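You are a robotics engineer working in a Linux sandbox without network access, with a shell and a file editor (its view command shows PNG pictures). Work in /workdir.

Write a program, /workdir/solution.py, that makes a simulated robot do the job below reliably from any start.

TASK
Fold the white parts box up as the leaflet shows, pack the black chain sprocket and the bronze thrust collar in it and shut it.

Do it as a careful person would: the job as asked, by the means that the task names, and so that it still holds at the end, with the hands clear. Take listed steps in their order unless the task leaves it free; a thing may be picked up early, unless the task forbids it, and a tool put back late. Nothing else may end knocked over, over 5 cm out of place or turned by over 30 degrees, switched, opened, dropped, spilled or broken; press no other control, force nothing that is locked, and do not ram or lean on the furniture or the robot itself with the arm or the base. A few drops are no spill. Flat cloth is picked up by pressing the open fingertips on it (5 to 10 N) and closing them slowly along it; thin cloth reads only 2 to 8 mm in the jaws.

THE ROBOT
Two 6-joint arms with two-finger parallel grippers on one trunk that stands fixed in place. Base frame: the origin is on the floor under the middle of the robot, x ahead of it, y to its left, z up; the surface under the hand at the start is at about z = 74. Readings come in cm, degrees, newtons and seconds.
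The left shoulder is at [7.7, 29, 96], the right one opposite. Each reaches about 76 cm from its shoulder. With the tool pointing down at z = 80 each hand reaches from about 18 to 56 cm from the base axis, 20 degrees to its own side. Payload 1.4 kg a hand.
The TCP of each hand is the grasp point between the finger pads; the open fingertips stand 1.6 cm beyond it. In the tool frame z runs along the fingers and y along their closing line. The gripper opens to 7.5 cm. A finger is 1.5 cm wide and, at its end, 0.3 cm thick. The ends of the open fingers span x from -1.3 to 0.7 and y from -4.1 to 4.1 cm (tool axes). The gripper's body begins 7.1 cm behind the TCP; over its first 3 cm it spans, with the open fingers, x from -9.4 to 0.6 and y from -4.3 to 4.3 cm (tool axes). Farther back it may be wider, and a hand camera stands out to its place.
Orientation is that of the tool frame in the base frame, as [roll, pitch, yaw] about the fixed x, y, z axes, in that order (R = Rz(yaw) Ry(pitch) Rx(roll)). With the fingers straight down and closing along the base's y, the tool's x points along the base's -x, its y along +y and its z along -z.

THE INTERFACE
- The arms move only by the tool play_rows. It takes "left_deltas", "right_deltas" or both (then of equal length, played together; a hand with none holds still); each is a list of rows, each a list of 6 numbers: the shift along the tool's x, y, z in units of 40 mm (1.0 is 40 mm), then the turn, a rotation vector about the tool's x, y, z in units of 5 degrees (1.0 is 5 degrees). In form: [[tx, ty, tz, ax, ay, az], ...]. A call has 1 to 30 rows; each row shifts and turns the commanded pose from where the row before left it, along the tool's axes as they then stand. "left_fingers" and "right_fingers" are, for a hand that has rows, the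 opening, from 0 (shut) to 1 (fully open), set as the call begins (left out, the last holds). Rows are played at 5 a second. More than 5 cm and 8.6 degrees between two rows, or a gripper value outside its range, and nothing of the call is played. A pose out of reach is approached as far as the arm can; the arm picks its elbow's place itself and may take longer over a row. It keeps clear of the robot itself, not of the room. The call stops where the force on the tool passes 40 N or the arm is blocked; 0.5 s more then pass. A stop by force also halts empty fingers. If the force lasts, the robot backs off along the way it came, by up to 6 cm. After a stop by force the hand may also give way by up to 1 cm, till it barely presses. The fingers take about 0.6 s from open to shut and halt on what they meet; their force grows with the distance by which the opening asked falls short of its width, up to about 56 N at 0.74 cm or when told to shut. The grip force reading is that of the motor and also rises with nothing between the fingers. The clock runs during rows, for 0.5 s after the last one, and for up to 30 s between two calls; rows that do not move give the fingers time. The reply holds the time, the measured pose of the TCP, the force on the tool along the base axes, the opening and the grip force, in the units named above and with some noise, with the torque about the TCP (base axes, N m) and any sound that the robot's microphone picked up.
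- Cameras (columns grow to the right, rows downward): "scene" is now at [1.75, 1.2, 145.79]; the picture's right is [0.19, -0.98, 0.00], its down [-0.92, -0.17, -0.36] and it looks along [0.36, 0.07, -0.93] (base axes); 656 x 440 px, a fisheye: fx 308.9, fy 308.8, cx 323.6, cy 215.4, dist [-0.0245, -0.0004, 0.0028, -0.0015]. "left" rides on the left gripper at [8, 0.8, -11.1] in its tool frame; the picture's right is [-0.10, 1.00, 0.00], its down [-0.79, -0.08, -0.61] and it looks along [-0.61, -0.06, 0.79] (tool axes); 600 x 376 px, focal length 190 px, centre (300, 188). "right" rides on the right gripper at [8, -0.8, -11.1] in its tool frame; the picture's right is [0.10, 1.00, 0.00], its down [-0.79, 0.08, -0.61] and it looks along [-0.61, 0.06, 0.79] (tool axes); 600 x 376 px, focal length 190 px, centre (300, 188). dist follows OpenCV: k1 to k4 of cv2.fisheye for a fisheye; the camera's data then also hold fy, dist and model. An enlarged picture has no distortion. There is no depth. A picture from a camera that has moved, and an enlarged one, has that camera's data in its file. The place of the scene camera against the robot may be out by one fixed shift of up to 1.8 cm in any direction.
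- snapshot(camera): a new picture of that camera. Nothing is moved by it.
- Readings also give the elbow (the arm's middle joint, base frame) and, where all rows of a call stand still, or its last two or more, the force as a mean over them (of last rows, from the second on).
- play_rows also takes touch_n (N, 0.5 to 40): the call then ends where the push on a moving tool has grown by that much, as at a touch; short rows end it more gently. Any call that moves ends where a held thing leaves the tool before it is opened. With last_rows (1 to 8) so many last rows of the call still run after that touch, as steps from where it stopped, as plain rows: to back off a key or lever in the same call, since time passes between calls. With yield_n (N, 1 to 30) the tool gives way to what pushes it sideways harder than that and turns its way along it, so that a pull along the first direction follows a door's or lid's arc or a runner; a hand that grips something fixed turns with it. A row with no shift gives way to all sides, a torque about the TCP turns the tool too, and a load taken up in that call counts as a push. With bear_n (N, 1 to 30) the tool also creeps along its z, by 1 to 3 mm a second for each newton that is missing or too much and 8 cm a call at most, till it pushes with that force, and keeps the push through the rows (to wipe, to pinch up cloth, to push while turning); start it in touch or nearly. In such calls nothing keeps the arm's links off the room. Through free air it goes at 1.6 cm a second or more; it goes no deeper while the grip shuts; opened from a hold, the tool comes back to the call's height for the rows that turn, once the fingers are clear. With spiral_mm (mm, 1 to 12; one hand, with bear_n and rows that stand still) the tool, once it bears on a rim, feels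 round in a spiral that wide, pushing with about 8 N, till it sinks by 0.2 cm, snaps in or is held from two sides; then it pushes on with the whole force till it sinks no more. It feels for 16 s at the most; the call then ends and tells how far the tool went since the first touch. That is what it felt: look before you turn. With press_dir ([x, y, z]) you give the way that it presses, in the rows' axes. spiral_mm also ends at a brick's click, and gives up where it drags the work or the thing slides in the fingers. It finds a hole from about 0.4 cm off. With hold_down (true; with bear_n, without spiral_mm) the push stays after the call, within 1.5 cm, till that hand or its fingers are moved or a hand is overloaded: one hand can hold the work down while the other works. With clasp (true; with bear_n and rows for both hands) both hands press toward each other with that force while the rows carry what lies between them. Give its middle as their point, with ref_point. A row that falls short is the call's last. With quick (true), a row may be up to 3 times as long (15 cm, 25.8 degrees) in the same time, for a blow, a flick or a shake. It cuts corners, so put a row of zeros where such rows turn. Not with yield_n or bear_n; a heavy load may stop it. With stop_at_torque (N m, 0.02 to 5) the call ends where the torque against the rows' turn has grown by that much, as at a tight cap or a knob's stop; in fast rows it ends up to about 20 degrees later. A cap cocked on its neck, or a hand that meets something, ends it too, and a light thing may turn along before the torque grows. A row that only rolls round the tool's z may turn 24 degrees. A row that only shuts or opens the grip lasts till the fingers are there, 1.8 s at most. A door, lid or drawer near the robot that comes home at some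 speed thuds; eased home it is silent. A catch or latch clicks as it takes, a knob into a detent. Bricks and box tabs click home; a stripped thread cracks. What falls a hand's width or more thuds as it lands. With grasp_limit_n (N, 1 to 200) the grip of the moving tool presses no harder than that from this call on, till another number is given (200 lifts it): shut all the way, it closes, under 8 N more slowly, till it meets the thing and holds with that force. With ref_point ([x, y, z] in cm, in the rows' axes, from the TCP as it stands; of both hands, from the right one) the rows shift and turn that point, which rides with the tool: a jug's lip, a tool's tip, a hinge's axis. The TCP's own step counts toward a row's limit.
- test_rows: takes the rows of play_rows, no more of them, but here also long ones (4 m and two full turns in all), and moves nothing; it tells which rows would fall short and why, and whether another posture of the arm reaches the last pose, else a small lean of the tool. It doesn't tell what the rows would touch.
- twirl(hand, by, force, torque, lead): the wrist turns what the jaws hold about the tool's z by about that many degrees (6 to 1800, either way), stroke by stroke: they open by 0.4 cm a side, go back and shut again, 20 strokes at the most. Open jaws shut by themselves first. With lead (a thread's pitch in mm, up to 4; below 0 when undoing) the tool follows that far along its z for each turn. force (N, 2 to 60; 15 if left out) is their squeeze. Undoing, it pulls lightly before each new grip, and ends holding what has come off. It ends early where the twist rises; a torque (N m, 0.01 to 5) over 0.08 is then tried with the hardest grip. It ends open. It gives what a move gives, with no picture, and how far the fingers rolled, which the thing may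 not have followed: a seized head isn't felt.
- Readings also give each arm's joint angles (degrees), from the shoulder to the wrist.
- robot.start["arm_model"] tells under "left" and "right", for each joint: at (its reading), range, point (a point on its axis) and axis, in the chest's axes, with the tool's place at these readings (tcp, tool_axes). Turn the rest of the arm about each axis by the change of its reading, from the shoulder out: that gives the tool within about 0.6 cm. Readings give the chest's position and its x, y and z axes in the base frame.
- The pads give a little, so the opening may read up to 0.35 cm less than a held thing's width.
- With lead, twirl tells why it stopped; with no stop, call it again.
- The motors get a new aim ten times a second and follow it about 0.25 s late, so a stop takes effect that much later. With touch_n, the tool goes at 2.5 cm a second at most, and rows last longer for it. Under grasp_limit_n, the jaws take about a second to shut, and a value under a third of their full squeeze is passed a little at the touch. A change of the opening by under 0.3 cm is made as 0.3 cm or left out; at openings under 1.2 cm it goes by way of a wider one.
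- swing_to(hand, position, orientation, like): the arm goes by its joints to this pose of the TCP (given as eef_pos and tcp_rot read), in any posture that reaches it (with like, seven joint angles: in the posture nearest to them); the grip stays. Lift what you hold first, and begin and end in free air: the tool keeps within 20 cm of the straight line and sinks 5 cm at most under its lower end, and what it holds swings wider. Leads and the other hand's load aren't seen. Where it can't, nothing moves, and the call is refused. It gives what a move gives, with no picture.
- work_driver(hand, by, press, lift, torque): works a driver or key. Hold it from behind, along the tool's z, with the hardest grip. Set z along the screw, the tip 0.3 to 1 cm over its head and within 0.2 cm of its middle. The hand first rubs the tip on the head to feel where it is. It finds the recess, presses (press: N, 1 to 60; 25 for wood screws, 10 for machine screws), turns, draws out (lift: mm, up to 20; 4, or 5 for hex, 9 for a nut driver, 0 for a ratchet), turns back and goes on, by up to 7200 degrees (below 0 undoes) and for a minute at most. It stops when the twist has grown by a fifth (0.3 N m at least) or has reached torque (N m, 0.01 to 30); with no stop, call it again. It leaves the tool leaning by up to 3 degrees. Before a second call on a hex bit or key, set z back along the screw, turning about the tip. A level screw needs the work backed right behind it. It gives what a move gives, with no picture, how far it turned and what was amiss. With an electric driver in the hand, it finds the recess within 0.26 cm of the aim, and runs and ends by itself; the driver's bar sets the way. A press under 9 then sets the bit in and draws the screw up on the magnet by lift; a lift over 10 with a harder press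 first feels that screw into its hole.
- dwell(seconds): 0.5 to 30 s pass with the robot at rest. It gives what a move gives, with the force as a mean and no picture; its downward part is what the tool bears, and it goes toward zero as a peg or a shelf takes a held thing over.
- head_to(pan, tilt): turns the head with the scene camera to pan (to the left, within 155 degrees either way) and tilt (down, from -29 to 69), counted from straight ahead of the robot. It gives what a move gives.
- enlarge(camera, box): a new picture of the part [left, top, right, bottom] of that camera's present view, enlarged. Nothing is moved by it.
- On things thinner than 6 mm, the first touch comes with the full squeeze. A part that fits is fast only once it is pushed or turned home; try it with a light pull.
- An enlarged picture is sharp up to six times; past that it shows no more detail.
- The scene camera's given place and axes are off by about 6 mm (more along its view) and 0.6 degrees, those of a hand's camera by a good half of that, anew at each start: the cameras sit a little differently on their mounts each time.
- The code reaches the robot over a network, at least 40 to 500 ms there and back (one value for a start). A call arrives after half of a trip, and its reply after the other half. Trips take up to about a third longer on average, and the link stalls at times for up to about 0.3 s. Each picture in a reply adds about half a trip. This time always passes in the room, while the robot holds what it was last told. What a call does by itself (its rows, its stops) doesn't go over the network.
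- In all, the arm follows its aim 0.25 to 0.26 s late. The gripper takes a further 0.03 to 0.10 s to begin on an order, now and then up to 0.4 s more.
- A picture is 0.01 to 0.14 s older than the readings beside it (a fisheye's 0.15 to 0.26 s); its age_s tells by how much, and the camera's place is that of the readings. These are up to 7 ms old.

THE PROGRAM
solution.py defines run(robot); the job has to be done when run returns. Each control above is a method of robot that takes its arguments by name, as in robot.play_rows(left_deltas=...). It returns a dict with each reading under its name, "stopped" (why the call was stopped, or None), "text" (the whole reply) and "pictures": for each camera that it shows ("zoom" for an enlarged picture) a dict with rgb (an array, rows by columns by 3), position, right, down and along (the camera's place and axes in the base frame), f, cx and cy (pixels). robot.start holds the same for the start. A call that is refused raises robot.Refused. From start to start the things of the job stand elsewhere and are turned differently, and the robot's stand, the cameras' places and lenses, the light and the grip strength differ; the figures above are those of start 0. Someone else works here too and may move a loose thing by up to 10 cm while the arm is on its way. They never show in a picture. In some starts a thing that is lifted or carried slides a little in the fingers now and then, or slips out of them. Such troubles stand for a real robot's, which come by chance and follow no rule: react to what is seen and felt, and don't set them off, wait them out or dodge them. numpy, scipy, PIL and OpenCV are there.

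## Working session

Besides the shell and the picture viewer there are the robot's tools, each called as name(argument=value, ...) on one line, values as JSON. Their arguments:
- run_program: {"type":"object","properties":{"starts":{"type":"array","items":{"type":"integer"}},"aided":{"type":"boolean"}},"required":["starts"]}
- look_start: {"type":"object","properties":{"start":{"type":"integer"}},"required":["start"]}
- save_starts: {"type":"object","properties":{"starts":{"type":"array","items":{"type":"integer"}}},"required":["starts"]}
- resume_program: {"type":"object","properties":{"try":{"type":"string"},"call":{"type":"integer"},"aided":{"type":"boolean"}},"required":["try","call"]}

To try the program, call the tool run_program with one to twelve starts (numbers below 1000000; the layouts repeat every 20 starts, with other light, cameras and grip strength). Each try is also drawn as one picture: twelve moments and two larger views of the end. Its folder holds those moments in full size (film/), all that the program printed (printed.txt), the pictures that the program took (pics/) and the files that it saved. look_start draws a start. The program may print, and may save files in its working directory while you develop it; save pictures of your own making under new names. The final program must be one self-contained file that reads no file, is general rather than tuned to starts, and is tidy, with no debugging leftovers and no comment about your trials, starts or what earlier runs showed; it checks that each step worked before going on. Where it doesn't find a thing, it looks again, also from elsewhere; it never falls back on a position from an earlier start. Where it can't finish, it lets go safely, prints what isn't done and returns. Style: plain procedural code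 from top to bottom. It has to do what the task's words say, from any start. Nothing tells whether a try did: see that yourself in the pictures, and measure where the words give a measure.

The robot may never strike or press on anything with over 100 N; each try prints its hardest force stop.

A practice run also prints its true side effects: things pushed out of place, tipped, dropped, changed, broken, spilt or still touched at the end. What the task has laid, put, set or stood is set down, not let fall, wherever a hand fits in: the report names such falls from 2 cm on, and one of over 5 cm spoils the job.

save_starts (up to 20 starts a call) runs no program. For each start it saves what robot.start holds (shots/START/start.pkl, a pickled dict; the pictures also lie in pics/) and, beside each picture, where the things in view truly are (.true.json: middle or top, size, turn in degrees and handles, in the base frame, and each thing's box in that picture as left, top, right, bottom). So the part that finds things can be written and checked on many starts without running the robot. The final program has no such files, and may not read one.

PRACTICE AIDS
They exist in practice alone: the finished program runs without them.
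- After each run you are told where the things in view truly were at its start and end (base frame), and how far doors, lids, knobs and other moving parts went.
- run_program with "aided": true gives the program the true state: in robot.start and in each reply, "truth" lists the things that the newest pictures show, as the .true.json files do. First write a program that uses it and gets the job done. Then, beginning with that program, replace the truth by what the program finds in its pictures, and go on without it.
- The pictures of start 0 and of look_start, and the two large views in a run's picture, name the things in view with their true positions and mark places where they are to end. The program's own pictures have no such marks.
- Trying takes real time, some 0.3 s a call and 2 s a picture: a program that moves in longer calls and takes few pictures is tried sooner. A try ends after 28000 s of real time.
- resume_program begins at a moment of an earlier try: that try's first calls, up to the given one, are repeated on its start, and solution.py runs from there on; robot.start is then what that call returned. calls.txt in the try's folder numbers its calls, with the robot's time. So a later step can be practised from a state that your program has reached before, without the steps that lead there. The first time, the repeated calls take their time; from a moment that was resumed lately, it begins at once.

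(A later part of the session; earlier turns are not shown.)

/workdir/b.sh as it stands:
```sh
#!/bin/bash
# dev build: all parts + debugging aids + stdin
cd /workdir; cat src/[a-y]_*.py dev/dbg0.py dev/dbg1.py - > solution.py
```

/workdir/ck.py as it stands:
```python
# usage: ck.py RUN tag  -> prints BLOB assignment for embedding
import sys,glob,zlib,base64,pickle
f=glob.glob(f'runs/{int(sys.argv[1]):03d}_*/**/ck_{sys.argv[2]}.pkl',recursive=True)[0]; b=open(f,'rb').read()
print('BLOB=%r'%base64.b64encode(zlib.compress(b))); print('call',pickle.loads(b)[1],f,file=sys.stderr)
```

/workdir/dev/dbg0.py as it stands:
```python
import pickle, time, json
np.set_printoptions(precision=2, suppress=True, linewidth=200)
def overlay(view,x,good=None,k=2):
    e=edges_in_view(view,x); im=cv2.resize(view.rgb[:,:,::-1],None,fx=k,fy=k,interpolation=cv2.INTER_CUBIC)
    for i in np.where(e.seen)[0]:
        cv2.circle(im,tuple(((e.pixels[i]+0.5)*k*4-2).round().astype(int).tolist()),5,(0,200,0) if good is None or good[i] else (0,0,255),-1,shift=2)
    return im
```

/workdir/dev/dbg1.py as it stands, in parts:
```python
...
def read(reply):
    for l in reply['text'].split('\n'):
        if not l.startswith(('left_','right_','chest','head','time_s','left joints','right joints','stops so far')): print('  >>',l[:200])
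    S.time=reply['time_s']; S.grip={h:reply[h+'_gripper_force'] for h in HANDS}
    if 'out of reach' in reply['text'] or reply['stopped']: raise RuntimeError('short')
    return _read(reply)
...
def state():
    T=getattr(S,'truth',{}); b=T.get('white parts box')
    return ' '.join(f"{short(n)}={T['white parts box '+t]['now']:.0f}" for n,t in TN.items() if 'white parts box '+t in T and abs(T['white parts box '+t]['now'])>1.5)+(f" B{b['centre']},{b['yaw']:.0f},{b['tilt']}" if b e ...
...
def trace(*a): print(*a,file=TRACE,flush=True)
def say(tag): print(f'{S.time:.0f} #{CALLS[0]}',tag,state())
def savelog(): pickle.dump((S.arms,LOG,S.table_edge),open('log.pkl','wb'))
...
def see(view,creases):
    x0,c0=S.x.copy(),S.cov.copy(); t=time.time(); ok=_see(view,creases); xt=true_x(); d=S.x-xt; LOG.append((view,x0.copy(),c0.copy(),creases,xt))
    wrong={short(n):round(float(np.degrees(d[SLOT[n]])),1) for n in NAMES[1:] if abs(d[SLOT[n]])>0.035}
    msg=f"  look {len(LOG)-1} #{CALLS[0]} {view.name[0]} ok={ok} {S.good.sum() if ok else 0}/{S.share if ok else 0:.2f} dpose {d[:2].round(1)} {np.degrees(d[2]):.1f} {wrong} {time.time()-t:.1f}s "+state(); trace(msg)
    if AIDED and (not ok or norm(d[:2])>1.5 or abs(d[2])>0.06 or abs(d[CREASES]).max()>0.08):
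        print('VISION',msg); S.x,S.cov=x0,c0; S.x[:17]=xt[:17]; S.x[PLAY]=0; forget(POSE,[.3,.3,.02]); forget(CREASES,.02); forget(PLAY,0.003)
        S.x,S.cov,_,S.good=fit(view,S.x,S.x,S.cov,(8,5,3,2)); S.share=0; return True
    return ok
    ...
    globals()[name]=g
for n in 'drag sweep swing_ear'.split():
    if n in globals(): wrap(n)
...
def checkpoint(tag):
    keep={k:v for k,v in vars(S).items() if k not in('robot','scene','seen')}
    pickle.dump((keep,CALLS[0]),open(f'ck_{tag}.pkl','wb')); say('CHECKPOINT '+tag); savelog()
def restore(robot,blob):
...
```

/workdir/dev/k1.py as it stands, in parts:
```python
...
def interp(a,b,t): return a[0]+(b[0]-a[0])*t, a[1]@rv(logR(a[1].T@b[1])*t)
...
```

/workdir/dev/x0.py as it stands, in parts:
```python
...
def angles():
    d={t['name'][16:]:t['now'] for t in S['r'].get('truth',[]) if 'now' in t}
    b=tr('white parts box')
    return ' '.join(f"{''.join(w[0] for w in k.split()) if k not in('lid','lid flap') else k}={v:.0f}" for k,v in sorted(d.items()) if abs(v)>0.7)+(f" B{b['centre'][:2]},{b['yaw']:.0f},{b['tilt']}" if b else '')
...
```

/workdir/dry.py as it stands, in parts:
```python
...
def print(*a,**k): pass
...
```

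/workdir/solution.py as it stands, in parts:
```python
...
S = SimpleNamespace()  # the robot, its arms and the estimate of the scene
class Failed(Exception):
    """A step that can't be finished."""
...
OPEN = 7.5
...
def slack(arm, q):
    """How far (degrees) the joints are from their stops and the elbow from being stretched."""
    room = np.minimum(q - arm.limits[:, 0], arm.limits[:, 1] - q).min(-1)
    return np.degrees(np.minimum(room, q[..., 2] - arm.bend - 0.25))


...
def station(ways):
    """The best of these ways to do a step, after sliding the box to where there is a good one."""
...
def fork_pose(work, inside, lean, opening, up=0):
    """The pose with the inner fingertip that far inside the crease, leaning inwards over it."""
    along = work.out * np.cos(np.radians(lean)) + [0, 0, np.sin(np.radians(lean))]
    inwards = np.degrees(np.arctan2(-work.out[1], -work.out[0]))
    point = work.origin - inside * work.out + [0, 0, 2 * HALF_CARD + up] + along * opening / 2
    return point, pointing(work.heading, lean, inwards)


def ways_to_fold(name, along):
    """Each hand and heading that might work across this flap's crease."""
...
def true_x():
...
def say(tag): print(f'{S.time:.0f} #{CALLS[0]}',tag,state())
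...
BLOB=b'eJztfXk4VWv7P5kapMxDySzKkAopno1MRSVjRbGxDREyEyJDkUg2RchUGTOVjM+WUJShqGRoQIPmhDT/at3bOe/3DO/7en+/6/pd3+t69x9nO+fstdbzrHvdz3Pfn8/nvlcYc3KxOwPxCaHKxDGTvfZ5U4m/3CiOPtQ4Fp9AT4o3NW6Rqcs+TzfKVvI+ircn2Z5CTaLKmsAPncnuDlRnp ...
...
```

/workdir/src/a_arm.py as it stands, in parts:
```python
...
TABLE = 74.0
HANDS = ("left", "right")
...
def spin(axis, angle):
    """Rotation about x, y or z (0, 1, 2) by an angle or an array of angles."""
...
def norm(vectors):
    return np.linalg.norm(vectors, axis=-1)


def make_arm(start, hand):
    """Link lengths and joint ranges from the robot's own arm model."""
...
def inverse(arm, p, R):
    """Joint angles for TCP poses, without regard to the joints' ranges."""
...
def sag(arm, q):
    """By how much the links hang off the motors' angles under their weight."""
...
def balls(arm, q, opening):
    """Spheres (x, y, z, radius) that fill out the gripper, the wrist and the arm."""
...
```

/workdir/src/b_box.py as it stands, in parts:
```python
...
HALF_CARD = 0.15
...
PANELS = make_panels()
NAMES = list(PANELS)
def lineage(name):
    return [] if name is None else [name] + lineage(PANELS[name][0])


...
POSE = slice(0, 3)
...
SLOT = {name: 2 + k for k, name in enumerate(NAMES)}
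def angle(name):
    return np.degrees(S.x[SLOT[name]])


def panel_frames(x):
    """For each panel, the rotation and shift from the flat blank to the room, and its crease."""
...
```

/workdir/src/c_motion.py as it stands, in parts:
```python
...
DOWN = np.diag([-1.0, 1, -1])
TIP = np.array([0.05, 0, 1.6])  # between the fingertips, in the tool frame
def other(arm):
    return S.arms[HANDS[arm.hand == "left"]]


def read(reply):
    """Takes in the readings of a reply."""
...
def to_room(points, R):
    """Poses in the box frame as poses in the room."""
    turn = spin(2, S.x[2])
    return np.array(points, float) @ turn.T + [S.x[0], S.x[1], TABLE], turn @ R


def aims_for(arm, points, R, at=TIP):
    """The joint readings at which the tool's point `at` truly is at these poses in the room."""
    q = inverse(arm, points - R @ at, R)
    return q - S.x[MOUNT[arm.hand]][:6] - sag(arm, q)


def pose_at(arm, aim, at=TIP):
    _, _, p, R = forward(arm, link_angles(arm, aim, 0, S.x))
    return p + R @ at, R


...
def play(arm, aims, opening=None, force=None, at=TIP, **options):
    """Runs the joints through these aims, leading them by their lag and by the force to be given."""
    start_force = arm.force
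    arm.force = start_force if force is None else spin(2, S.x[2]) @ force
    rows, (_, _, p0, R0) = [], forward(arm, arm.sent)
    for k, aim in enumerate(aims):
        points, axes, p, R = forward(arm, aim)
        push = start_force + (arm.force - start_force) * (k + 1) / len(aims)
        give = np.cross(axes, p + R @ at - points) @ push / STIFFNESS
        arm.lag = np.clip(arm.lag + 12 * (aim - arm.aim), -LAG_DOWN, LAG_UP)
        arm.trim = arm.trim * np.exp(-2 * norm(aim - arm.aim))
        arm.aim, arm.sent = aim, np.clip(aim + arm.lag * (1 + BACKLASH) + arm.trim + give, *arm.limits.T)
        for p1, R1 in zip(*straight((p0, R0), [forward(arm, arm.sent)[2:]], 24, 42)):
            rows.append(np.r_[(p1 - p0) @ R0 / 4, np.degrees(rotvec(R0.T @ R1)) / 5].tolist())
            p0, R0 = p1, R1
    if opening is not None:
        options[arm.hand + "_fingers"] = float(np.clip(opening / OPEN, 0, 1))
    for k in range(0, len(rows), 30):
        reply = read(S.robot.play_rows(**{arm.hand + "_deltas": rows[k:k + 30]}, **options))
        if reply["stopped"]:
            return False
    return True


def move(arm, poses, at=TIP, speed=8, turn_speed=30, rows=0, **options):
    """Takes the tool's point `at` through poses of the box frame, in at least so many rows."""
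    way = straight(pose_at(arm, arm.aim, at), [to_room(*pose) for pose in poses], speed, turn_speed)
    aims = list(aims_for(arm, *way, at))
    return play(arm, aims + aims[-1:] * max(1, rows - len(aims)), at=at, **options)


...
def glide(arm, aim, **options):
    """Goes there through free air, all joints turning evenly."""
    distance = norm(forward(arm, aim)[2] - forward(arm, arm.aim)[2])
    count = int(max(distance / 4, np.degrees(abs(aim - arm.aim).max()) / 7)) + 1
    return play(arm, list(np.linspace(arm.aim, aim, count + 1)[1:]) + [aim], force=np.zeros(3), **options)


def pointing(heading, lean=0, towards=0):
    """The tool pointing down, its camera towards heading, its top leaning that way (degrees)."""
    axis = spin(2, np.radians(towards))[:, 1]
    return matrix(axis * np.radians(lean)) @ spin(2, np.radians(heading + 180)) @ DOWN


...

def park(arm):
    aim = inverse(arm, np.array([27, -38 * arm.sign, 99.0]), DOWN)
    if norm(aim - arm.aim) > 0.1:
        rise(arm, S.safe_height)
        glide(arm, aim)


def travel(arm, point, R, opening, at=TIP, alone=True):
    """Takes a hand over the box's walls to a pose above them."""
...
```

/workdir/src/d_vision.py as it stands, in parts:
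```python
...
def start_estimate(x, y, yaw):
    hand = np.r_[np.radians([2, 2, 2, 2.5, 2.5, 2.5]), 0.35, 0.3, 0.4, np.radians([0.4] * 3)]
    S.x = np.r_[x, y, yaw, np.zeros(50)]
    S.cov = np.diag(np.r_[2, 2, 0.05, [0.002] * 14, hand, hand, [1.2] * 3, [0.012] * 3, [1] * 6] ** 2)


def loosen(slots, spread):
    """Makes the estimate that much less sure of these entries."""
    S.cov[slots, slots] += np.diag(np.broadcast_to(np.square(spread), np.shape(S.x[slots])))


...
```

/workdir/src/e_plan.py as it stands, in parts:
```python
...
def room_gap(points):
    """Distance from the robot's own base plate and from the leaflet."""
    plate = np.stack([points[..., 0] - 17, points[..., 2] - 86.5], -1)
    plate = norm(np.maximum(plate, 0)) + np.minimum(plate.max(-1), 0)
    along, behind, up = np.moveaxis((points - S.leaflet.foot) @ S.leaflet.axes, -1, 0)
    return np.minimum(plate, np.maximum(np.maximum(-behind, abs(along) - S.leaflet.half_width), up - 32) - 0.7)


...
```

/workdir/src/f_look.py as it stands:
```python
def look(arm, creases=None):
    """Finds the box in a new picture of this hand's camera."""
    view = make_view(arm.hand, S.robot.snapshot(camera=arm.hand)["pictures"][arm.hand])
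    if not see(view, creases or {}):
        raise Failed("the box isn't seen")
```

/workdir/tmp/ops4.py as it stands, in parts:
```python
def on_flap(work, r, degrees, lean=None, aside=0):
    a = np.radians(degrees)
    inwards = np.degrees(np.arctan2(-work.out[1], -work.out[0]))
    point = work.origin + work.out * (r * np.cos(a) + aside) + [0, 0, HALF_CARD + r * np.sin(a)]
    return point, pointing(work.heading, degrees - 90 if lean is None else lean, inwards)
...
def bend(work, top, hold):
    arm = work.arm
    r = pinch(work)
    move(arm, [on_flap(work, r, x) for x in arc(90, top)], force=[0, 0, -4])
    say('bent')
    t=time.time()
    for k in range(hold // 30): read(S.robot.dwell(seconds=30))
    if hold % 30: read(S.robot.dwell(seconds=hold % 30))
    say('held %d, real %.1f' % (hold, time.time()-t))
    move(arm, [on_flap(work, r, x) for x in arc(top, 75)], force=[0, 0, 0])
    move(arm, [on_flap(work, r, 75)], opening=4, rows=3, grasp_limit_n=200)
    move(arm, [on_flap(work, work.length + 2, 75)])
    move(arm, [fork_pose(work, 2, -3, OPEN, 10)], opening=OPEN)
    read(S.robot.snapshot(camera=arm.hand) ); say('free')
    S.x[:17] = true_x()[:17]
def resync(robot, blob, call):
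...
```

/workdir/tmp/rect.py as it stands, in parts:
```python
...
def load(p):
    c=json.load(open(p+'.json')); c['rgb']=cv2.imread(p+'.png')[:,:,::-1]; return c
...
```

```bash
cd /workdir; python3 - <<'EOF'
import re
s=open('src/c_motion.py').read()
s=s.replace('''    start_force = arm.force
    arm.force =''','''    if slack(arm, np.array(aims)).min() < -2:
        raise Failed(f"a pose is out of the {arm.hand} arm's reach")
    start_force = arm.force
    arm.force =''')
open('src/c_motion.py','w').write(s)
s=open('tmp/ops4.py').read()
s=s.replace("read(S.robot.snapshot(camera=arm.hand) ); say","say")
open('tmp/ops4.py','w').write(s)
EOF
(cat tmp/ops4.py; python3 ck.py 032 cal; cat <<'EOF'
def run(robot):
    resync(robot,BLOB,64); say('start')
    ways=ways_to_fold(('side',1),0)
    for w in ways: w.poses=[(w.arm,[on_flap(w,3,36,-20),on_flap(w,8,70,-20),on_flap(w,2.5,115),fork_pose(w,2,-3,OPEN,10)])]
    for hold in (0,0,10,30,60,120):
        work=station(ways); travel(work.arm,*fork_pose(work,2,-3,OPEN,10),OPEN); S.x[:17]=true_x()[:17]
        bend(work,115,hold)
EOF
) | ./b.sh; python3 -c "import ast;ast.parse(open('solution.py').read())"
```

```text
call 24 runs/032_start0/ck_cal.pkl
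```

resume_program(try="032_start0", call=64, aided=true)

```text
start 0: the program ran to its end; ended at 482 s after 97 calls; force stops 0; side effects: none; picture: runs/034_start0/film.png
truly, at the start (base frame, cm): white parts box middle [39.0, 14.9, 74.1], turned 6.0 degrees; black chain sprocket middle [40.5, -20.7, 74.8], turned -58.0 degrees; white parts box inside top [39.0, 15.1, 74.3], turned 6.0 degrees; bronze thrust collar middle [61.5, -8.5, 74.8], turned -108.0 degrees; white parts box left side middle [28.7, 13.7, 74.1], turned to -0.0 degrees (shut 90.0, open 0.0); white parts box inner wall middle [40.9, -1.6, 74.1], turned to -0.0 degrees (shut 90.0, open 0.0); white parts box left front ear middle [29.8, 3.5, 74.1], turned to -0.0 degrees (shut 90.0, open 0.0); white parts box wall top middle [40.5, 1.5, 74.1], turned to -0.0 degrees (shut 90.0, open 0.0); white parts box left back ear middle [27.6, 23.9, 74.1], turned to 0.0 degrees (shut 90.0, open 0.0); white parts box front wall middle [40.2, 4.5, 74.1], turned to -0.0 degrees (shut 90.0, open 0.0); white parts box back wall middle [37.9, 25.3, 74.1], turned to -0.0 degrees (shut 90.0, open 0.0); white parts box right side middle [49.4, 16.0, 74.1], turned to -0.0 degrees (shut 90.0, open 0.0); white parts box right front ear middle [50.5, 5.8, 74.1], turned to -0.0 degrees (shut 90.0, open 0.0); white parts box left lid wing middle [27.5, 34.4, 74.1], turned to 0.0 degrees (shut 90.0, open 0.0); white parts box right back ear middle [48.2, 26.2, 74.1], turned to 0.0 degrees (shut 90.0, open 0.0); white parts box lid middle [36.8, 35.1, 74.1], turned to 0.0 degrees (shut 90.0, open 0.0)
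truly, at the end (base frame, cm): white parts box middle [33.3, 19.8, 74.2], turned 0.0 degrees; black chain sprocket middle [40.5, -20.7, 74.8], turned -58.0 degrees; white parts box inside top [33.3, 19.9, 74.3], turned 0.0 degrees; bronze thrust collar middle [61.5, -8.5, 74.8], turned -108.0 degrees; white parts box right side middle [42.0, 19.8, 76.7], turned to 66.8 degrees (shut 90.0, open 0.0); white parts box right front ear middle [42.0, 9.5, 76.7], turned to 0.1 degrees (shut 90.0, open 0.0); white parts box right back ear middle [42.0, 30.0, 76.7], turned to -0.0 degrees (shut 90.0, open 0.0); white parts box front wall middle [33.3, 9.3, 74.2], turned to 0.1 degrees (shut 90.0, open 0.0); white parts box back wall middle [33.3, 30.2, 74.2], turned to -0.1 degrees (shut 90.0, open 0.0); white parts box wall top middle [33.3, 6.2, 74.2], turned to -0.0 degrees (shut 90.0, open 0.0); white parts box inner wall middle [33.3, 3.2, 74.2], turned to -0.0 degrees (shut 90.0, open 0.0); white parts box left side middle [22.9, 19.7, 74.1], turned to -0.2 degrees (shut 90.0, open 0.0); white parts box right lid wing middle [42.6, 40.4, 74.2], turned to 0.1 degrees (shut 90.0, open 0.0); white parts box left front ear middle [22.9, 9.5, 74.2], turned to 0.3 degrees (shut 90.0, open 0.0); white parts box left back ear middle [22.9, 30.0, 74.2], turned to 0.2 degrees (shut 90.0, open 0.0); white parts box lid middle [33.3, 40.1, 74.2], turned to 0.0 degrees (shut 90.0, open 0.0)
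truly, parts that move: white parts box left side turns from 90 (shut) to 0 (open) degrees: -0 at the start, -0.2 to -0 on the way, -0.2 at the end; white parts box inner wall turns from 90 (shut) to 0 (open) degrees: -0 at the start, -0 to -0 on the way, -0 at the end; white parts box left front ear turns from 90 (shut) to 0 (open) degrees: -0 at the start, -0 to 0.5 on the way, 0.3 at the end; white parts box wall top turns from 90 (shut) to 0 (open) degrees: -0 at the start, -0 to -0 on the way, -0 at the end; white parts box left back ear turns from 90 (shut) to 0 (open) degrees: 0 at the start, 0 to 0.2 on the way, 0.2 at the end; white parts box front wall turns from 90 (shut) to 0 (open) degrees: -0 at the start, -0 to 0.8 on the way, 0.1 at the end; white parts box back wall turns from 90 (shut) to 0 (open) degrees: -0 at the start, -1 to 0.1 on the way, -0.1 at the end; white parts box right side turns from 90 (shut) to 0 (open) degrees: -0 at the start, -0 to 113.5 on the way, 66.8 at the end
111 #68 start s+=36 B[38.2, 14.8, 74.2],5,0
123 #77 drag [32.  21.   0.1] s+=36 B[33.3, 20.0, 74.2],2,0
144 #87 bent s+=112 B[31.6, 19.8, 74.2],3,1
144 #87 held 0, real 0.0 s+=112 B[31.6, 19.8, 74.2],3,1
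151 #91 free s+=57 B[32.4, 19.9, 74.2],0,0
165 #99 bent s+=113 B[31.1, 20.0, 74.1],0,0
165 #99 held 0, real 0.0 s+=113 B[31.1, 20.0, 74.1],0,0
172 #103 free s+=60 B[32.5, 20.0, 74.2],0,0
185 #110 bent s+=112 B[31.0, 20.0, 74.1],1,0
196 #111 held 10, real 51.4 s+=112 B[31.0, 20.0, 74.2],0,0
203 #115 free s+=66 B[32.6, 19.9, 74.2],0,0
218 #125 bent s+=112 B[31.1, 19.9, 74.2],0,0
249 #126 held 30, real 127.6 s+=113 B[31.1, 19.8, 74.2],0,0
256 #130 free s+=66 B[32.8, 19.8, 74.2],0,0
268 #137 bent s+=112 B[30.8, 19.9, 74.2],0,0
329 #139 held 60, real 236.2 s+=112 B[30.8, 19.9, 74.2],0,0
336 #143 free s+=66 B[33.1, 19.8, 74.2],0,0
352 #153 bent s+=113 B[31.6, 19.7, 74.2],0,0
474 #157 held 120, real 517.5 s+=114 B[31.7, 19.7, 74.2],0,0
481 #161 free s+=67 B[33.3, 19.8, 74.2],0,0
```

```bash
cd /workdir
sed -n 8,32p runs/034_start0/trace.txt; ls -ld --time-style=full-iso runs/0{02,03,04,05,28,29,30,31,32,33,34}* | cut -c40-
```

```text
#76 drag:14 l [ 0. -0.  9.] d [0.1 0.  0. ] F [ 0.  1. -2.] op 7.49 g 0  s+=36 B[33.3, 20.0, 74.2],2,0
  look 1 #77 l ok=True 33/0.97 dpose [-0.2  0.9] -0.4 {} 0.1s s+=36 B[33.3, 20.0, 74.2],2,0
#78 travel:7 l [ 9.4  0.  10.1] d [-0.2  0.1 -0. ] F [-5.  0. -0.] op 7.49 g 0  s+=36 B[33.3, 20.0, 74.2],2,0
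#79 pinch:8 l [11.7  0.   5.6] d [-0.  -0.1  0. ] F [-6. -1.  1.] op 5.29 g 0  s+=36 B[33.3, 20.0, 74.2],2,0
#80 pinch:9 l [10.   0.   0.9] d [-0.1  0.1  0.4] F [2. 2. 6.] op 4.97 g 0  s+=36 B[33.3, 20.0, 74.2],2,0
#81 settle:10 l [10.   0.   0.9] d [-0.1  0.1  0.4] F [-3.  3.  4.] op 4.97 g 0  s+=36 B[33.3, 20.0, 74.2],2,0
#82 settle:10 l [10.   0.   0.9] d [-0.   0.1  0.4] F [-8.  3.  5.] op 4.97 g 0  s+=36 B[33.3, 20.0, 74.2],2,0
#83 settle:10 l [10.   0.   0.9] d [0.  0.1 0.3] F [-7.  4.  7.] op 4.97 g 0  s+=36 B[33.3, 20.0, 74.2],2,0
#84 settle:10 l [10.   0.   0.9] d [0.1 0.  0.3] F [ 1.  2. 10.] op 4.97 g 0  s+=36 B[33.3, 20.0, 74.2],2,0
#85 pinch:10 l [10.   0.   0.9] d [ 0.6 -0.2  0.2] F [ 3.  3. 12.] op 2.41 g 13  s+=34 B[33.5, 19.9, 74.1],2,0
#86 pinch:12 l [7.7 0.  2.7] d [-1.4 -0.1 -0.4] F [5. 1. 1.] op 0.22 g 56  s+=86 B[31.6, 19.9, 74.2],3,1
#87 bend:3 l [6.6 0.  2.4] d [-1.3 -0.  -0.3] F [1. 1. 2.] op 0.22 g 56  s+=112 B[31.6, 19.8, 74.2],3,1
#88 bend:9 l [8.3 0.  2.6] d [-1.  -0.5  0.2] F [-6. -1.  0.] op 0.22 g 56  s+=72 B[32.4, 19.9, 74.5],0,2
#89 bend:10 l [8.3 0.  2.6] d [-0.7 -0.1  0.4] F [-5.  0.  1.] op 4.00 g 0  s+=57 B[32.4, 19.9, 74.2],0,0
#90 bend:11 l [9.6 0.  7.4] d [-0.3 -0.3 -0.1] F [ 2. -1. -3.] op 4.00 g 0  s+=57 B[32.4, 19.9, 74.2],0,0
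#91 bend:12 l [ 9.4  0.  10.1] d [ 0.1 -0.1  0.2] F [5. 1. 0.] op 7.49 g 0  s+=57 B[32.4, 19.9, 74.2],0,0
#92 travel:7 l [ 9.4  0.  10.1] d [-0.  -0.1 -0.1] F [ 6.  0. -1.] op 7.49 g 0  s+=57 B[32.4, 19.9, 74.2],0,0
#93 pinch:8 l [10.8  0.   6.8] d [-0.1 -0.1  0. ] F [-7. -0. -1.] op 3.49 g 0  s+=57 B[32.4, 19.9, 74.2],0,0
#94 pinch:9 l [9.1 0.  2.1] d [0.1 0.1 0.1] F [1. 0. 2.] op 3.49 g 0  s+=57 B[32.4, 19.9, 74.2],0,0
#95 settle:10 l [9.1 0.  2.1] d [-0.2  0.1 -0.2] F [-6.  2.  1.] op 3.49 g 0  s+=57 B[32.4, 19.9, 74.2],0,0
#96 settle:10 l [9.1 0.  2.1] d [ 0.1 -0.   0. ] F [-2.  0. -2.] op 3.49 g 0  s+=57 B[32.4, 19.9, 74.2],0,0
#97 pinch:10 l [9.1 0.  2.1] d [-0.6 -0.2  0.4] F [ 1.  0. -1.] op 0.22 g 30  s+=68 B[32.3, 20.0, 74.2],0,0
#98 pinch:12 l [7.7 0.  2.7] d [-1.  0. -0.] F [3. 1. 2.] op 0.22 g 56  s+=88 B[31.1, 20.0, 74.1],0,0
#99 bend:3 l [6.6 0.  2.4] d [-1.   0.1  0. ] F [-1.  0.  8.] op 0.22 g 56  s+=113 B[31.1, 20.0, 74.1],0,0
#100 bend:9 l [8.3 0.  2.6] d [ 0.1 -0.1  0.2] F [-5.  0.  1.] op 0.22 g 56  s+=75 B[32.5, 20.0, 74.2],0,0
8 09:43:51.434044486 +0000 runs/002_start1
8 09:45:37.586044486 +0000 runs/003_start1
8 09:49:11.626044486 +0000 runs/004_start1
8 09:55:33.102044486 +0000 runs/005_start1
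8 13:54:05.506044486 +0000 runs/028_start0
8 14:37:58.322044486 +0000 runs/029_start0
8 14:53:07.602044486 +0000 runs/030_start0
8 15:19:17.606044486 +0000 runs/031_start0
8 15:30:57.570044486 +0000 runs/032_start0
8 15:41:59.178044486 +0000 runs/033_start0
8 16:32:18.602044486 +0000 runs/034_start0
```

```bash
cd /workdir; cp src/g_fold.py tmp/g_fold_sweep.py
cat > src/g_fold.py <<'EOF'


# ---------------------------------------------------------------- folding flaps that lie on the table

KEPT = 0.59  # the share of a bend that a crease keeps when it has been held for some seconds
MOST_LEAN = 42
PINCH_LEAN = -12


def arc(start, end, step=5.5):
    return np.linspace(start, end, int(abs(end - start) / step) + 2)


def expect(name, degrees):
    """Notes about where a crease should now rest, and that the box may have shifted."""
    S.x[SLOT[name]] = np.radians(degrees)
    loosen(POSE, [0.75, 0.75, 0.03])


def leaning(work, lean):
    """The tool with its fingers closing across the crease and its top leaning inwards."""
    return pointing(work.heading, lean, np.degrees(np.arctan2(-work.out[1], -work.out[0])))


def slope(work, degrees):
    return work.out * np.cos(np.radians(degrees)) + [0, 0, np.sin(np.radians(degrees))]


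def pinned(work, inside, lean, opening, up=0):
    """The pose with the inner fingertip on the card, that far inside the crease."""
    point = work.origin - inside * work.out + [0, 0, 2 * HALF_CARD + up]
    return point + slope(work, lean) * opening / 2, leaning(work, lean)


def on_flap(work, radius, degrees):
    """The pose with the fingers along the flap."""
    return work.origin + [0, 0, HALF_CARD] + radius * slope(work, degrees), leaning(work, degrees - 90)


def ways_to_fold(name, low_only=False):
    """Each hand and heading that might work across this flap's crease."""
    _, at, out, outline = PANELS[name]
    ways, out = [], np.array([*out, 0.0])
    for arm in S.arms.values():
        for heading in (90, 270) if out[0] else (0, 180):
            work = SimpleNamespace(arm=arm, name=name, heading=heading, out=out,
                                   origin=np.array([*at, 0]) + [0, 22 * (name[0] == "wing"), 0],
                                   length=((np.array(outline) - at) @ out[:2]).max())
            poses = [pinned(work, 1, -7, OPEN), pinned(work, 2, -3, OPEN, 10), pinned(work, 1, MOST_LEAN, 6.5)]
            if not low_only:
                poses += [on_flap(work, r, 90 + PINCH_LEAN) for r in (2, 8)] + [pinned(work, 4.4, 32, 1.5)]
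                poses += [on_flap(work, 2.5, 90 + MOST_LEAN)]
            work.poses = [(arm, poses)]
            ways.append(work)
    return ways


def pin(work, inside, lean, force):
    """Sets the open fingers across the flap and presses the inner one on the card."""
    move(work.arm, [pinned(work, inside, lean, OPEN, up) for up in (6, 1)], opening=OPEN)
    move(work.arm, [pinned(work, inside, lean, OPEN)], speed=3, force=[0, 0, -force], rows=6)


def prise(work):
    """Pins the blank with one fingertip and levers a low flap up by its edge with the other."""
    arm, start = work.arm, angle(work.name)
    reach = work.length * np.cos(np.radians(start))
    inside, lean = OPEN - 0.75 - reach, np.interp(start, [0, 15], [-6, -2])
    pin(work, inside, lean, 23)
    move(arm, [pinned(work, inside, lean, OPEN - 0.75)], rows=4, opening=work.length - 0.2, grasp_limit_n=12)
    gap = arm.opening
    move(arm, [pinned(work, inside, 4, gap)], turn_speed=6)
    move(arm, [pinned(work, inside, x, gap - x / 100) for x in arc(4, MOST_LEAN)], rows=22)
    move(arm, [pinned(work, inside, 20, OPEN), pinned(work, inside, 10, OPEN, 4)], opening=OPEN, force=[0, 0, 0])
    expect(work.name, 28)


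def bend(work):
    """Pinches a raised flap by its edge and bends it well over."""
    arm, start, R = work.arm, angle(work.name), leaning(work, PINCH_LEAN)
    edge = on_flap(work, work.length, start)[0]
    depth = np.clip(edge[2] - 1, 1, 2.3)
    gap = depth * np.tan(np.radians(90 + PINCH_LEAN - start)) + 0.4
    tips, radius = edge + depth * R[:, 2] - slope(work, PINCH_LEAN) * gap / 2, work.length - depth
    move(arm, [(tips - (depth + 2) * R[:, 2], R), (tips, R)], opening=min(gap + 2, OPEN))
    move(arm, [(tips, R)], opening=0, rows=4, grasp_limit_n=20)
    move(arm, [on_flap(work, radius, x) for x in arc(90 + PINCH_LEAN, 90 + MOST_LEAN)],
         force=[0, 0, -4], opening=0, grasp_limit_n=45)
    move(arm, [on_flap(work, radius, x) for x in arc(90 + MOST_LEAN, 90 + PINCH_LEAN)], force=[0, 0, 0])
    move(arm, [on_flap(work, radius, 90 + PINCH_LEAN)], opening=4, rows=2)
    move(arm, [on_flap(work, work.length + 1, 90 + PINCH_LEAN)])
    expect(work.name, 68)


def press_over(work, top):
    """Pins the blank with one fingertip, closes the other over a standing flap and holds it bent."""
    arm = work.arm
    inside = min(OPEN - 0.8 - work.length * np.cos(np.radians(angle(work.name))), 4.5)
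    pin(work, inside, 0, 16)
    for degrees, lean, rows in ((90, 15, 3), (122, 32, 3), (top, 32, 30), (122, 32, 3), (70, 10, 3)):
        a, b = np.radians([degrees, lean])
        gap = inside * np.cos(b) + work.length * np.cos(a - b)
        if degrees > 90 + lean:
            gap = (inside * np.sin(a) + HALF_CARD * (1 + np.cos(a))) / np.sin(a - b)
        move(arm, [pinned(work, inside, lean, gap)], opening=gap - 0.2, rows=rows, grasp_limit_n=30)
    move(arm, [pinned(work, inside, 10, gap, 0.5), pinned(work, inside, 0, gap, 6)], force=[0, 0, 0])
    expect(work.name, KEPT * top)


def fold_flap(name, goal):
    """Raises a flap off the table and overbends it until it stays at about the goal."""
    ways, top, doubt = ways_to_fold(name, goal < 30), None, None
    for _ in range(9):
        work = station(ways)
        travel(work.arm, *pinned(work, 2, -3, OPEN, 10), OPEN)
        look(work.arm, doubt)
        if angle(name) > goal - 4:
            return
        if angle(name) < 19:
            prise(work)
        elif angle(name) < 56:
            bend(work)
        else:
            top = min(top + (goal - angle(name)) / KEPT if top else goal / KEPT, 172)
            press_over(work, top)
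        doubt = {name: (0, angle(name) + 20)}
    raise Failed(f"the {name} won't stay up")
EOF
cat > src/h_two.py <<'EOF'


# ---------------------------------------------------------------- folding with one hand while the other holds the blank

def on_panel(name, point, angles):
    """A point of the flat blank and its panel's axes, in the box frame, with creases at these angles."""
    x = np.r_[0, 0, 0, S.x[3:]]
    for crease, degrees in angles.items():
        x[SLOT[crease]] = np.radians(degrees)
    turn, shift = (frames[NAMES.index(name)] for frames in panel_frames(x)[:2])
    return turn @ point + shift - [0, 0, TABLE], turn


def with_holder(work, poses, v, lean, headings=(0, 180)):
    """Ways to take these poses while the other hand presses on the blank at v, leaning towards +v."""
    ways = []
    for heading in headings:
        R = pointing(heading, lean, 90)
        hold = np.array([0, v, 2 * HALF_CARD]) + 1.5 * pointing(heading)[:, 0], R
        way = SimpleNamespace(**vars(work), hold=hold)
        way.poses = [(work.arm, poses + poses[:1]), (other(work.arm), [hold] * len(poses) + [over(hold)])]
        ways.append(way)
    return ways


def over(pose):
    """The pose drawn back along the fingers until they clear the walls."""
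    point, R = pose
    return point - R[:, 2] * (8 - point[2]) / -R[2, 2], R


def hold_blank(way):
    holder = other(way.arm)
    travel(holder, *over(way.hold), 0, alone=False)
    move(holder, [(way.hold[0] + [0, 0, 1], way.hold[1])])
    move(holder, [way.hold], speed=3, force=[0, 0, -12], rows=4)


def release_blank(way):
    move(other(way.arm), [(way.hold[0] + [0, 0, 0.5], way.hold[1])], force=[0, 0, 0], rows=2)
    move(other(way.arm), [over(way.hold)])
    park(other(way.arm))


def on_ear(work, degrees, up=0):
    """The pose with the fingers astride the ear's top edge."""
    _, s, t = work.name
    point, turn = on_panel(work.name, [s * (11.3 + up), t * 11.1, 0], {work.name: degrees})
    x, z = np.array([0, work.facing, 0]), np.array([-s, 0, 0])
    return point, turn @ np.c_[x, np.cross(z, x), z]


def fold_ear(name, goal):
    """Turns an ear in by its top edge and overbends it until it stays at about the goal."""
    ways, top, doubt = [], goal / KEPT, None
    for arm in S.arms.values():
        for facing in (-1, 1):
            work = SimpleNamespace(arm=arm, name=name, facing=facing)
            poses = [on_ear(work, 0, 6)] + [on_ear(work, x) for x in (0, 50, 100, 150)] + [on_ear(work, 90, 6)]
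            ways += with_holder(work, poses, *((20, 20) if name[2] < 0 else (-10.5, -30)))
    for _ in range(4):
        way = station(ways)
        arm = way.arm
        travel(arm, *on_ear(way, angle(name), 6), 3.5)
        look(arm, doubt)
        if angle(name) > goal - 6:
            return
        top, start = min(top + (goal - angle(name)) * bool(doubt), 155), angle(name)
        hold_blank(way)
        move(arm, [on_ear(way, start, up) for up in (3, 0)])
        move(arm, [on_ear(way, start)], opening=0, rows=3, grasp_limit_n=20)
        move(arm, [on_ear(way, x) for x in arc(start, top, 7.5)], turn_speed=40, rows=(top - start) // 7.5 + 27)
        move(arm, [on_ear(way, x) for x in arc(top, goal, 7.5)], turn_speed=40)
        move(arm, [on_ear(way, goal)], opening=3.5, rows=2)
        move(arm, [on_ear(way, goal, 6)])
        release_blank(way)
        expect(name, goal)
        doubt = {name: (0, 115)}
    raise Failed(f"the {name} won't stay in")


def behind(work, angles, lean, opening=0, gap=0):
    """The pose with the inner fingertip behind a panel that is being rolled over, near its end."""
    edge, turn = on_panel(work.name, [0, work.end, -HALF_CARD], angles)
    rolled = sum(angles.values())
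    point = edge - work.depth * slope(work, max(rolled, 98 + lean)) + gap * slope(work, max(rolled, 98 + lean) - 90)
    return point - slope(work, lean) * (opening / 2 + 0.25 * (rolled < 180 + lean)), leaning(work, lean)


def rolled(front, roll):
    return {"front": front, "top": roll / 2, "inner": roll / 2}


def astride(work, roll, up=0):
    """The pose and opening with one fingertip on the upright front wall and one on the inner wall."""
    inner = on_panel("inner", [0, work.end + work.depth, -HALF_CARD], rolled(90, roll))[0]
    outer = np.array([0, -7.8, 5.69 - 5.36 + work.depth])
    _, across, rise = inner - outer
    return ((inner + outer) / 2 + [0, 0, up], leaning(work, -np.degrees(np.arctan2(rise, across)))), norm(inner - outer)


def roll_front():
    """Raises the front wall and rolls the inner wall down over the ears until its tabs click."""
    ways = []
    for arm in S.arms.values():
        for heading in (0, 180):
            work = SimpleNamespace(arm=arm, name="inner", heading=heading, out=np.array([0, -1.0, 0]), end=-19.2, depth=2.2)
            poses = [behind(work, rolled(*x), -40) for x in ((0, 30), (40, 50), (85, 88))]
            poses = [over(poses[0])] + poses + [astride(work, 180, up)[0] for up in (0, 6)]
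            ways += with_holder(work, poses, 1.5, 32)
    way = station(ways)
    arm = way.arm
    travel(arm, [0, -14, 10], leaning(way, -15), 0)
    look(arm)
    start = rolled(angle("front"), angle("top") + angle("inner"))
    hold_blank(way)
    point, R = behind(way, start, -40)
    move(arm, [(point + [0, -4, 4], R), (point + [0, -1, 0], R)])
    for states, opening in ((((15, 36), (40, 50)), 0), (((52, 60),), 1.5), (((65, 70),), 3), (((85, 88), (90, 100)), 4.6)):
        move(arm, [behind(way, rolled(*x), -40, opening) for x in states], opening=opening, speed=4, grasp_limit_n=25)
    for roll in (115, 135, 155, 170):
        pose, opening = astride(way, roll)
        move(arm, [pose], opening=opening, speed=4, rows=3)
    move(arm, [astride(way, 180)[0]], opening=0, rows=8, grasp_limit_n=200)
    move(arm, [astride(way, 180)[0]], opening=3, rows=3)
    move(arm, [astride(way, 180, 6)[0]])
    release_blank(way)
    for name in ("front", "top", "inner"):
        expect(name, 90)
EOF
python3 - <<'EOF'
s=open('/workdir/src/c_motion.py').read()
old=s[s.index('def park(arm):'):]
new='''def parked(arm, wrist):
    """The joints with the hand out of the way at its own side, the last one at this angle."""
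    return np.r_[inverse(arm, np.array([27, -38 * arm.sign, 99.0]), DOWN)[:5], wrist]


def park(arm):
    if norm(parked(arm, arm.aim[5]) - arm.aim) > 0.1:
        rise(arm, S.safe_height)
        glide(arm, parked(arm, arm.aim[5]))


def travel(arm, point, R, opening, alone=True):
    """Takes a hand over the box's walls to a pose above them."""
    goal = aims_for(arm, *to_room(point, R))
    if alone:
        park(other(arm))
    elif abs(goal[5] - arm.aim[5]) > 0.5:
        glide(arm, parked(arm, goal[5]))
    if norm(pose_at(arm, goal)[0] - pose_at(arm, arm.aim)[0]) > 7 or norm(goal - arm.aim) > 0.5:
        rise(arm, S.safe_height)
    glide(arm, goal, opening=opening)
'''
s=s.replace(old,new).replace("max(1, rows - len(aims))","max(1, int(rows) - len(aims))")
open('/workdir/src/c_motion.py','w').write(s)
s=open('/workdir/dev/dbg1.py').read()
s=s.replace("'drag sweep swing_ear'","'drag prise bend press_over fold_ear roll_front'")
s=s.replace("def say(tag): print(f'{S.time:.0f} #{CALLS[0]}',tag,state())","def say(tag,out=False):\n    trace('==',f'{S.time:.0f} #{CALLS[0]}',tag,state())\n    if out: print(f'{S.time:.0f} #{CALLS[0]}',tag,state())")
s=s.replace("say('CHECKPOINT '+tag)","say('CHECKPOINT '+tag,True)").replace("print('VISION',msg)","trace('VISION RESET')").replace("print('  >>',l[:200])","trace('  >>',l[:200])")
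open('/workdir/dev/dbg1.py','w').write(s)
EOF
cat tmp/t7.py; cat dry.py | head -60
```

```text
import sys; exec(open('solution.py').read())
st=pickle.load(open('shots/0/start.pkl','rb')); S.arms={h:make_arm(st,h) for h in HANDS}; start_estimate(39,15,.1); S.table_edge=float(sys.argv[2]); S.parts=[]
S.leaflet=SimpleNamespace(foot=np.array([float(sys.argv[1]),25,TABLE]),axes=spin(1,np.radians(15))@spin(2,-np.pi/2),half_width=22)
def report(tag,ways):
    t=time.time(); boxes=np.stack(np.meshgrid(np.arange(26,47,1.5),np.arange(-12,36,3.),np.radians(np.arange(-48,49,8))),-1).reshape(-1,3); boxes=boxes[blank_margins(boxes)>.7]
    m=np.array([margins(w,boxes) for w in ways]); b=m.max(0); o=np.argsort(-np.minimum(b,3)+abs(boxes[:,2])*.5+abs(boxes[:,1]-15)*.01)[0]
    print(tag,len(boxes),'n>1',(b>1).sum(),'n>2',(b>2).sum(),'best',boxes[o,:2],np.degrees(boxes[o,2]).round(),b[o].round(1),ways[m[:,o].argmax()].poses[0][0].hand,m[:,o].argmax(),'%.1fs'%(time.time()-t))
if __name__=='__main__':
  for n,al in ((('side',1),0),(('side',-1),0),('inner',0),(('wing',1),22),(('wing',-1),22),('flap',0)):
    report(n,ways_to_fold(n,al)); S.x[SLOT[n]]=np.pi/2*(n!='inner')

  w=ways_to_fold(('side',1),0)[0]
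  for a in (0,7,28,47,60,80):
    S.x[SLOT[w.name]]=np.radians(a); ins=min(4.2,OPEN-.55-w.length*np.cos(np.radians(a))); p=plan_sweep(w,ins,max(np.interp(a,[0,15],[-5,0]),-2.5),158); print(a,round(ins,1),*[tuple(r.round(1).tolist()) for r in p[::-1][::9][::-1]])
import sys,json,pickle
src=open('solution.py').read(); exec(src)
n=int(sys.argv[1]); st=pickle.load(open(f'shots/{n}/start.pkl','rb'))
T={}
for c in ['scene','left','right']:
    for t in json.load(open(f'shots/{n}/pics/000_{c}.true.json'))['things']: T[t['name']]=t
def body_gap(c,r):
    d=np.c_[c[:,0]-16.2,c[:,2]-86.0]; return (norm(np.maximum(d,0))+np.minimum(d.max(1),0)-r).min()
class Mock:
    Refused=RuntimeError
    def __init__(s):
        s.start=dict(st,truth=list(T.values()),text=''); s.A={h:make_arm(st,h) for h in HANDS}; s.q={h:np.radians(st[h+'_joint angles'])[JOINTS] for h in HANDS}; s.op={h:7.5 for h in HANDS}; s.t=0
    def rep(s,**k):
        r=dict(text='',stopped=None,truth=list(T.values()),pictures=dict(st['pictures'],zoom=st['pictures']['scene']),time_s=s.t)
        for h in HANDS:
            _,_,p,R=forward(s.A[h],s.q[h])
            r.update({h+'_eef_pos':p,h+'_tcp_rot':Rotation.from_matrix(R).as_euler('xyz',degrees=True),h+'_force':[0,0,0],h+'_opening':max(s.op[h],0.2),h+'_gripper_force':0})
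        return r
    def swing_to(s,hand,position,orientation,like=None):
        s.q[hand]=np.radians(like)[JOINTS]; return s.rep()
    def __getattr__(s,n): return lambda **k: s.rep()
M=Mock()
def play(arm,aims,opening=None,force=None,at=TIP,**o):
    if opening is not None: M.op[arm.hand]=opening
    Q=np.array(aims); c,r=balls(arm,Q,M.op[arm.hand]); c2,r2=balls(other(arm),other(arm).aim,M.op[other(arm).hand])
    w=[(norm(c[:,:,None]-c2)-r[:,None]-r2).min(),min(body_gap(k,r) for k in c),slack(arm,Q).min(),(c[:,2:,2]-r[2:]).min()-TABLE]
    if w[0]<5 or w[1]<1 or w[2]<2 or w[3]<0:
        import traceback; ln=[(f.name,f.lineno-src[:src.rindex('def '+f.name+'(')].count('\n')) for f in traceback.extract_stack()[1:-1] if f.name not in('<module>','move','glide') and 'def '+f.name+'(' in src]
        real_print('TIGHT',ln,arm.hand,'arms/body/joint/table',np.round(w,1),np.degrees(Q[slack(arm,Q).argmin()]).round())
    arm.aim=arm.sent=M.q[arm.hand]=Q[-1]; M.t+=0.2*len(Q)+0.5; read(M.rep()); return True
real_print=print
def print(*a,**k): pass
def alook(*a,**k): pass
def zoom(*a,**k): pass
def savelog(): pass
def savej(): pass
run(M); real_print('dry ok',M.t)
```

```bash
cd /workdir; cat > dry.py <<'EOF'
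# offline dry run: usage dry.py START [steps-expression]; ideal robot, no vision
import sys,json,pickle,glob,time,traceback
src=''.join(open(f).read() for f in sorted(glob.glob('src/[a-y]_*.py'))); exec(compile(src,'SRC','exec'))
np.set_printoptions(precision=1,suppress=True,linewidth=200)
n=int(sys.argv[1]); st=pickle.load(open(f'shots/{n}/start.pkl','rb')); T={}
for c in ['scene','left','right']:
    for t in json.load(open(f'shots/{n}/pics/000_{c}.true.json'))['things']: T[t['name']]=t
LAY=[(39,14.9,6),(43.1,10.2,0),(40.1,18.2,12),(38.8,12.5,9),(31.2,20.8,-15),(38.7,28.8,0),(39.1,4.6,0),(43.4,20.4,14),(30,4,19),(32.4,17.6,30),(40.4,20.8,7),(28.4,18.3,-17),(40.9,16.2,-27),(39.6,19.6,-4),(32.9,12.2,-37),(31.9,14.1,25),(41.6,17.3,23),(30.7,15.1,-17),(28.8,29.9,-160),(33.8,5.4,-4)]
S.arms={h:make_arm(st,h) for h in HANDS}; read(dict(st,stopped=None)); x,y,a=LAY[n]; start_estimate(x,y,np.radians(a)); S.safe_height=8
try: R=json.load(open('tmp/room.json'))[str(n)]
except Exception: R=dict(edge=min(25,x-8),foot=[{0:65,8:48,6:51}.get(n,57),25],yaw=-90,parts=[T[k]['centre'][:2] for k in ('black chain sprocket','bronze thrust collar') if k in T])
S.table_edge=R['edge']; S.leaflet=SimpleNamespace(foot=np.array([*R['foot'],TABLE]),axes=spin(2,np.radians(R['yaw']+90))@spin(1,np.radians(15))@spin(2,-np.pi/2),half_width=22)
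S.parts=[SimpleNamespace(name='part%d'%i,place=np.array(p),packed=False) for i,p in enumerate(R['parts'])]
CLOCK=[0,0]; LAST=[None]
def panel_gap(c,r):
    turns,shifts=panel_frames(S.x)[:2]; out={}
    for k,nm in enumerate(NAMES):
        if abs(turns[k][2,2])>.99 and shifts[k][2]<TABLE+.5 and turns[k][2,2]>0: continue
        p=(c-shifts[k])@turns[k]; o=np.array(PANELS[nm][3]); s=np.roll(o,-1,0)-o; w=s[:,::-1]*[1,-1]/norm(s)[:,None]
        b=np.maximum((p[...,:2]@w.T-(o*w).sum(1)).max(-1),0); out[nm]=(np.hypot(b,p[...,2])-r-.15).min()
    return out
def play(arm,aims,opening=None,force=None,at=TIP,**o):
    if opening is not None: arm.opening=max(opening,.2)
    if opening==0 and o.get('grasp_limit_n')==12: arm.opening=6.7
    Q=np.array(aims); Qt=Q+sag(arm,Q); c,r=balls(arm,Qt,arm.opening); c2,r2=balls(other(arm),other(arm).aim,other(arm).opening)
    w=[(norm(c[:,:,None]-c2)-r[:,None]-r2).min(),(room_gap(c)-r).min(),slack(arm,Q).min(),(c[:,2:,2]-r[2:]).min()-TABLE]
    f=sys._getframe(1)
    while f.f_code.co_name in('move','glide','<listcomp>','pin','travel','rise','park'): f=f.f_back
    mine=f.f_locals.get('work',f.f_locals.get('way')); nm=getattr(mine,'name',None)
    skip=[k for k in NAMES if nm in lineage(k) or k in lineage(nm)[:3]*(nm in('inner','lid','flap'))] if nm and mine.arm is arm else []
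    hit={k:round(float(g),1) for k,g in panel_gap(c,r).items() if g<0 and k not in skip}
    if w[0]<5 or w[1]<.5 or w[2]<1 or w[3]<0 or hit: print('  TIGHT',f.f_code.co_name,f.f_lineno-f.f_code.co_firstlineno,arm.hand[0],'arms/room/joint/table',np.round(w,1),hit)
    arm.aim=arm.sent=arm.q=Q[-1]; CLOCK[0]+=0.2*len(Q)+0.8*(1+(len(Q)-1)//30); CLOCK[1]+=1; return True
def look(arm,creases=None): CLOCK[0]+=.6
def wrap(name):
    f=globals()[name]
    def g(*a,**k):
        t=time.time(); r=f(*a,**k)
        if name=='drag': print('  drag',a[0].arm.hand[0],'to',S.x[:2],np.degrees(S.x[2]).round())
        elif name=='station': LAST[0]=r; CLOCK[0]+=time.time()-t
        else: print(f'{CLOCK[0]:.0f}s {CLOCK[1]}',name,*a,LAST[0] and LAST[0].arm.hand[0],f'cpu {time.time()-t:.1f}')
        return r
    globals()[name]=g
for k in 'drag station fold_flap fold_ear roll_front raise_back shut_lid'.split():
    if k in globals(): wrap(k)
_prise=prise
def prise(work):
    _prise(work)
    if work.name=='inner': S.x[SLOT['top']]=S.x[SLOT['inner']]=np.radians(15); S.x[SLOT['inner']]=np.radians(26)
for arm in S.arms.values(): arm.aim=arm.sent=arm.q=parked(arm,0)
exec(sys.argv[2] if len(sys.argv)>2 else open('tmp/steps.py').read())
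EOF
cat > tmp/steps.py <<'EOF'
fold_flap('inner',24)
for s in (1,-1): fold_flap(('side',s),86)
for t in (-1,1):
    for s in (-1,1): fold_ear(('ear',s,t),85)
roll_front()
for s in (1,-1): fold_flap(('wing',s),94)
fold_flap('flap',100)
EOF
time python3 dry.py 0
```

```text
24s 9 fold_flap inner 24 l cpu 0.1
  drag l to [35. 15.] 6.0
99s 41 fold_flap ('side', 1) 86 l cpu 0.7
  TIGHT bend 7 l arms/room/joint/table [34.  -0.2 34.9  2.7] {}
  TIGHT bend 8 l arms/room/joint/table [35.2  0.3 34.9  3.2] {}
158s 65 fold_flap ('side', -1) 86 l cpu 0.1
  drag l to [41. 12.] 22.0
215s 88 fold_ear ('ear', -1, -1) 85 r cpu 0.9
  TIGHT drag 10 l arms/room/joint/table [33.2  7.7 44.9  2.3] {('side', 1): -1.0, ('ear', 1, 1): -0.8}
  drag l to [35.  3.] 6.0
276s 112 fold_ear ('ear', 1, -1) 85 r cpu 0.8
  drag l to [35.  3.] -10.0
  TIGHT fold_ear 18 l arms/room/joint/table [14.8  6.8 14.   5.8] {('ear', -1, 1): -0.4}
  TIGHT fold_ear 19 l arms/room/joint/table [ 6.5  5.4 14.   5.8] {('ear', -1, 1): -0.4}
335s 134 fold_ear ('ear', -1, 1) 85 l cpu 2.0
  TIGHT fold_ear 18 l arms/room/joint/table [12.5 11.1 30.5  5.8] {('ear', 1, 1): -0.4}
  TIGHT fold_ear 19 l arms/room/joint/table [ 8.5 11.  29.6  5.8] {('ear', 1, 1): -0.4}
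374s 148 fold_ear ('ear', 1, 1) 85 l cpu 0.1
  TIGHT drag 10 l arms/room/joint/table [26.6  7.1 46.4  2.3] {('ear', -1, -1): -0.1, ('side', 1): -1.0, ('ear', 1, -1): -0.5}
  drag l to [33.5  9. ] -26.0
  drag l to [33.5  9. ] -26.0
  drag l to [33.5  9. ] -26.0
  drag l to [33.5  9. ] -26.0
  drag l to [33.5  9. ] -26.0
  drag l to [33.5  9. ] -26.0Traceback (most recent call last):
  File "/workdir/dry.py", line 51, in <module>
    exec(sys.argv[2] if len(sys.argv)>2 else open('tmp/steps.py').read())
    ~~~~^^^^^^^^^^^^^^^^^^^^^^^^^^^^^^^^^^^^^^^^^^^^^^^^^^^^^^^^^^^^^^^^^
  File "<string>", line 5, in <module>
  File "/workdir/dry.py", line 38, in g
    t=time.time(); r=f(*a,**k)
                     ~^^^^^^^^
  File "SRC", line 971, in roll_front
  File "/workdir/dry.py", line 38, in g
    t=time.time(); r=f(*a,**k)
                     ~^^^^^^^^
  File "SRC", line 726, in station
Failed: the box can't be brought within reach

real	0m11.323s
user	0m10.456s
sys	0m0.956s
```

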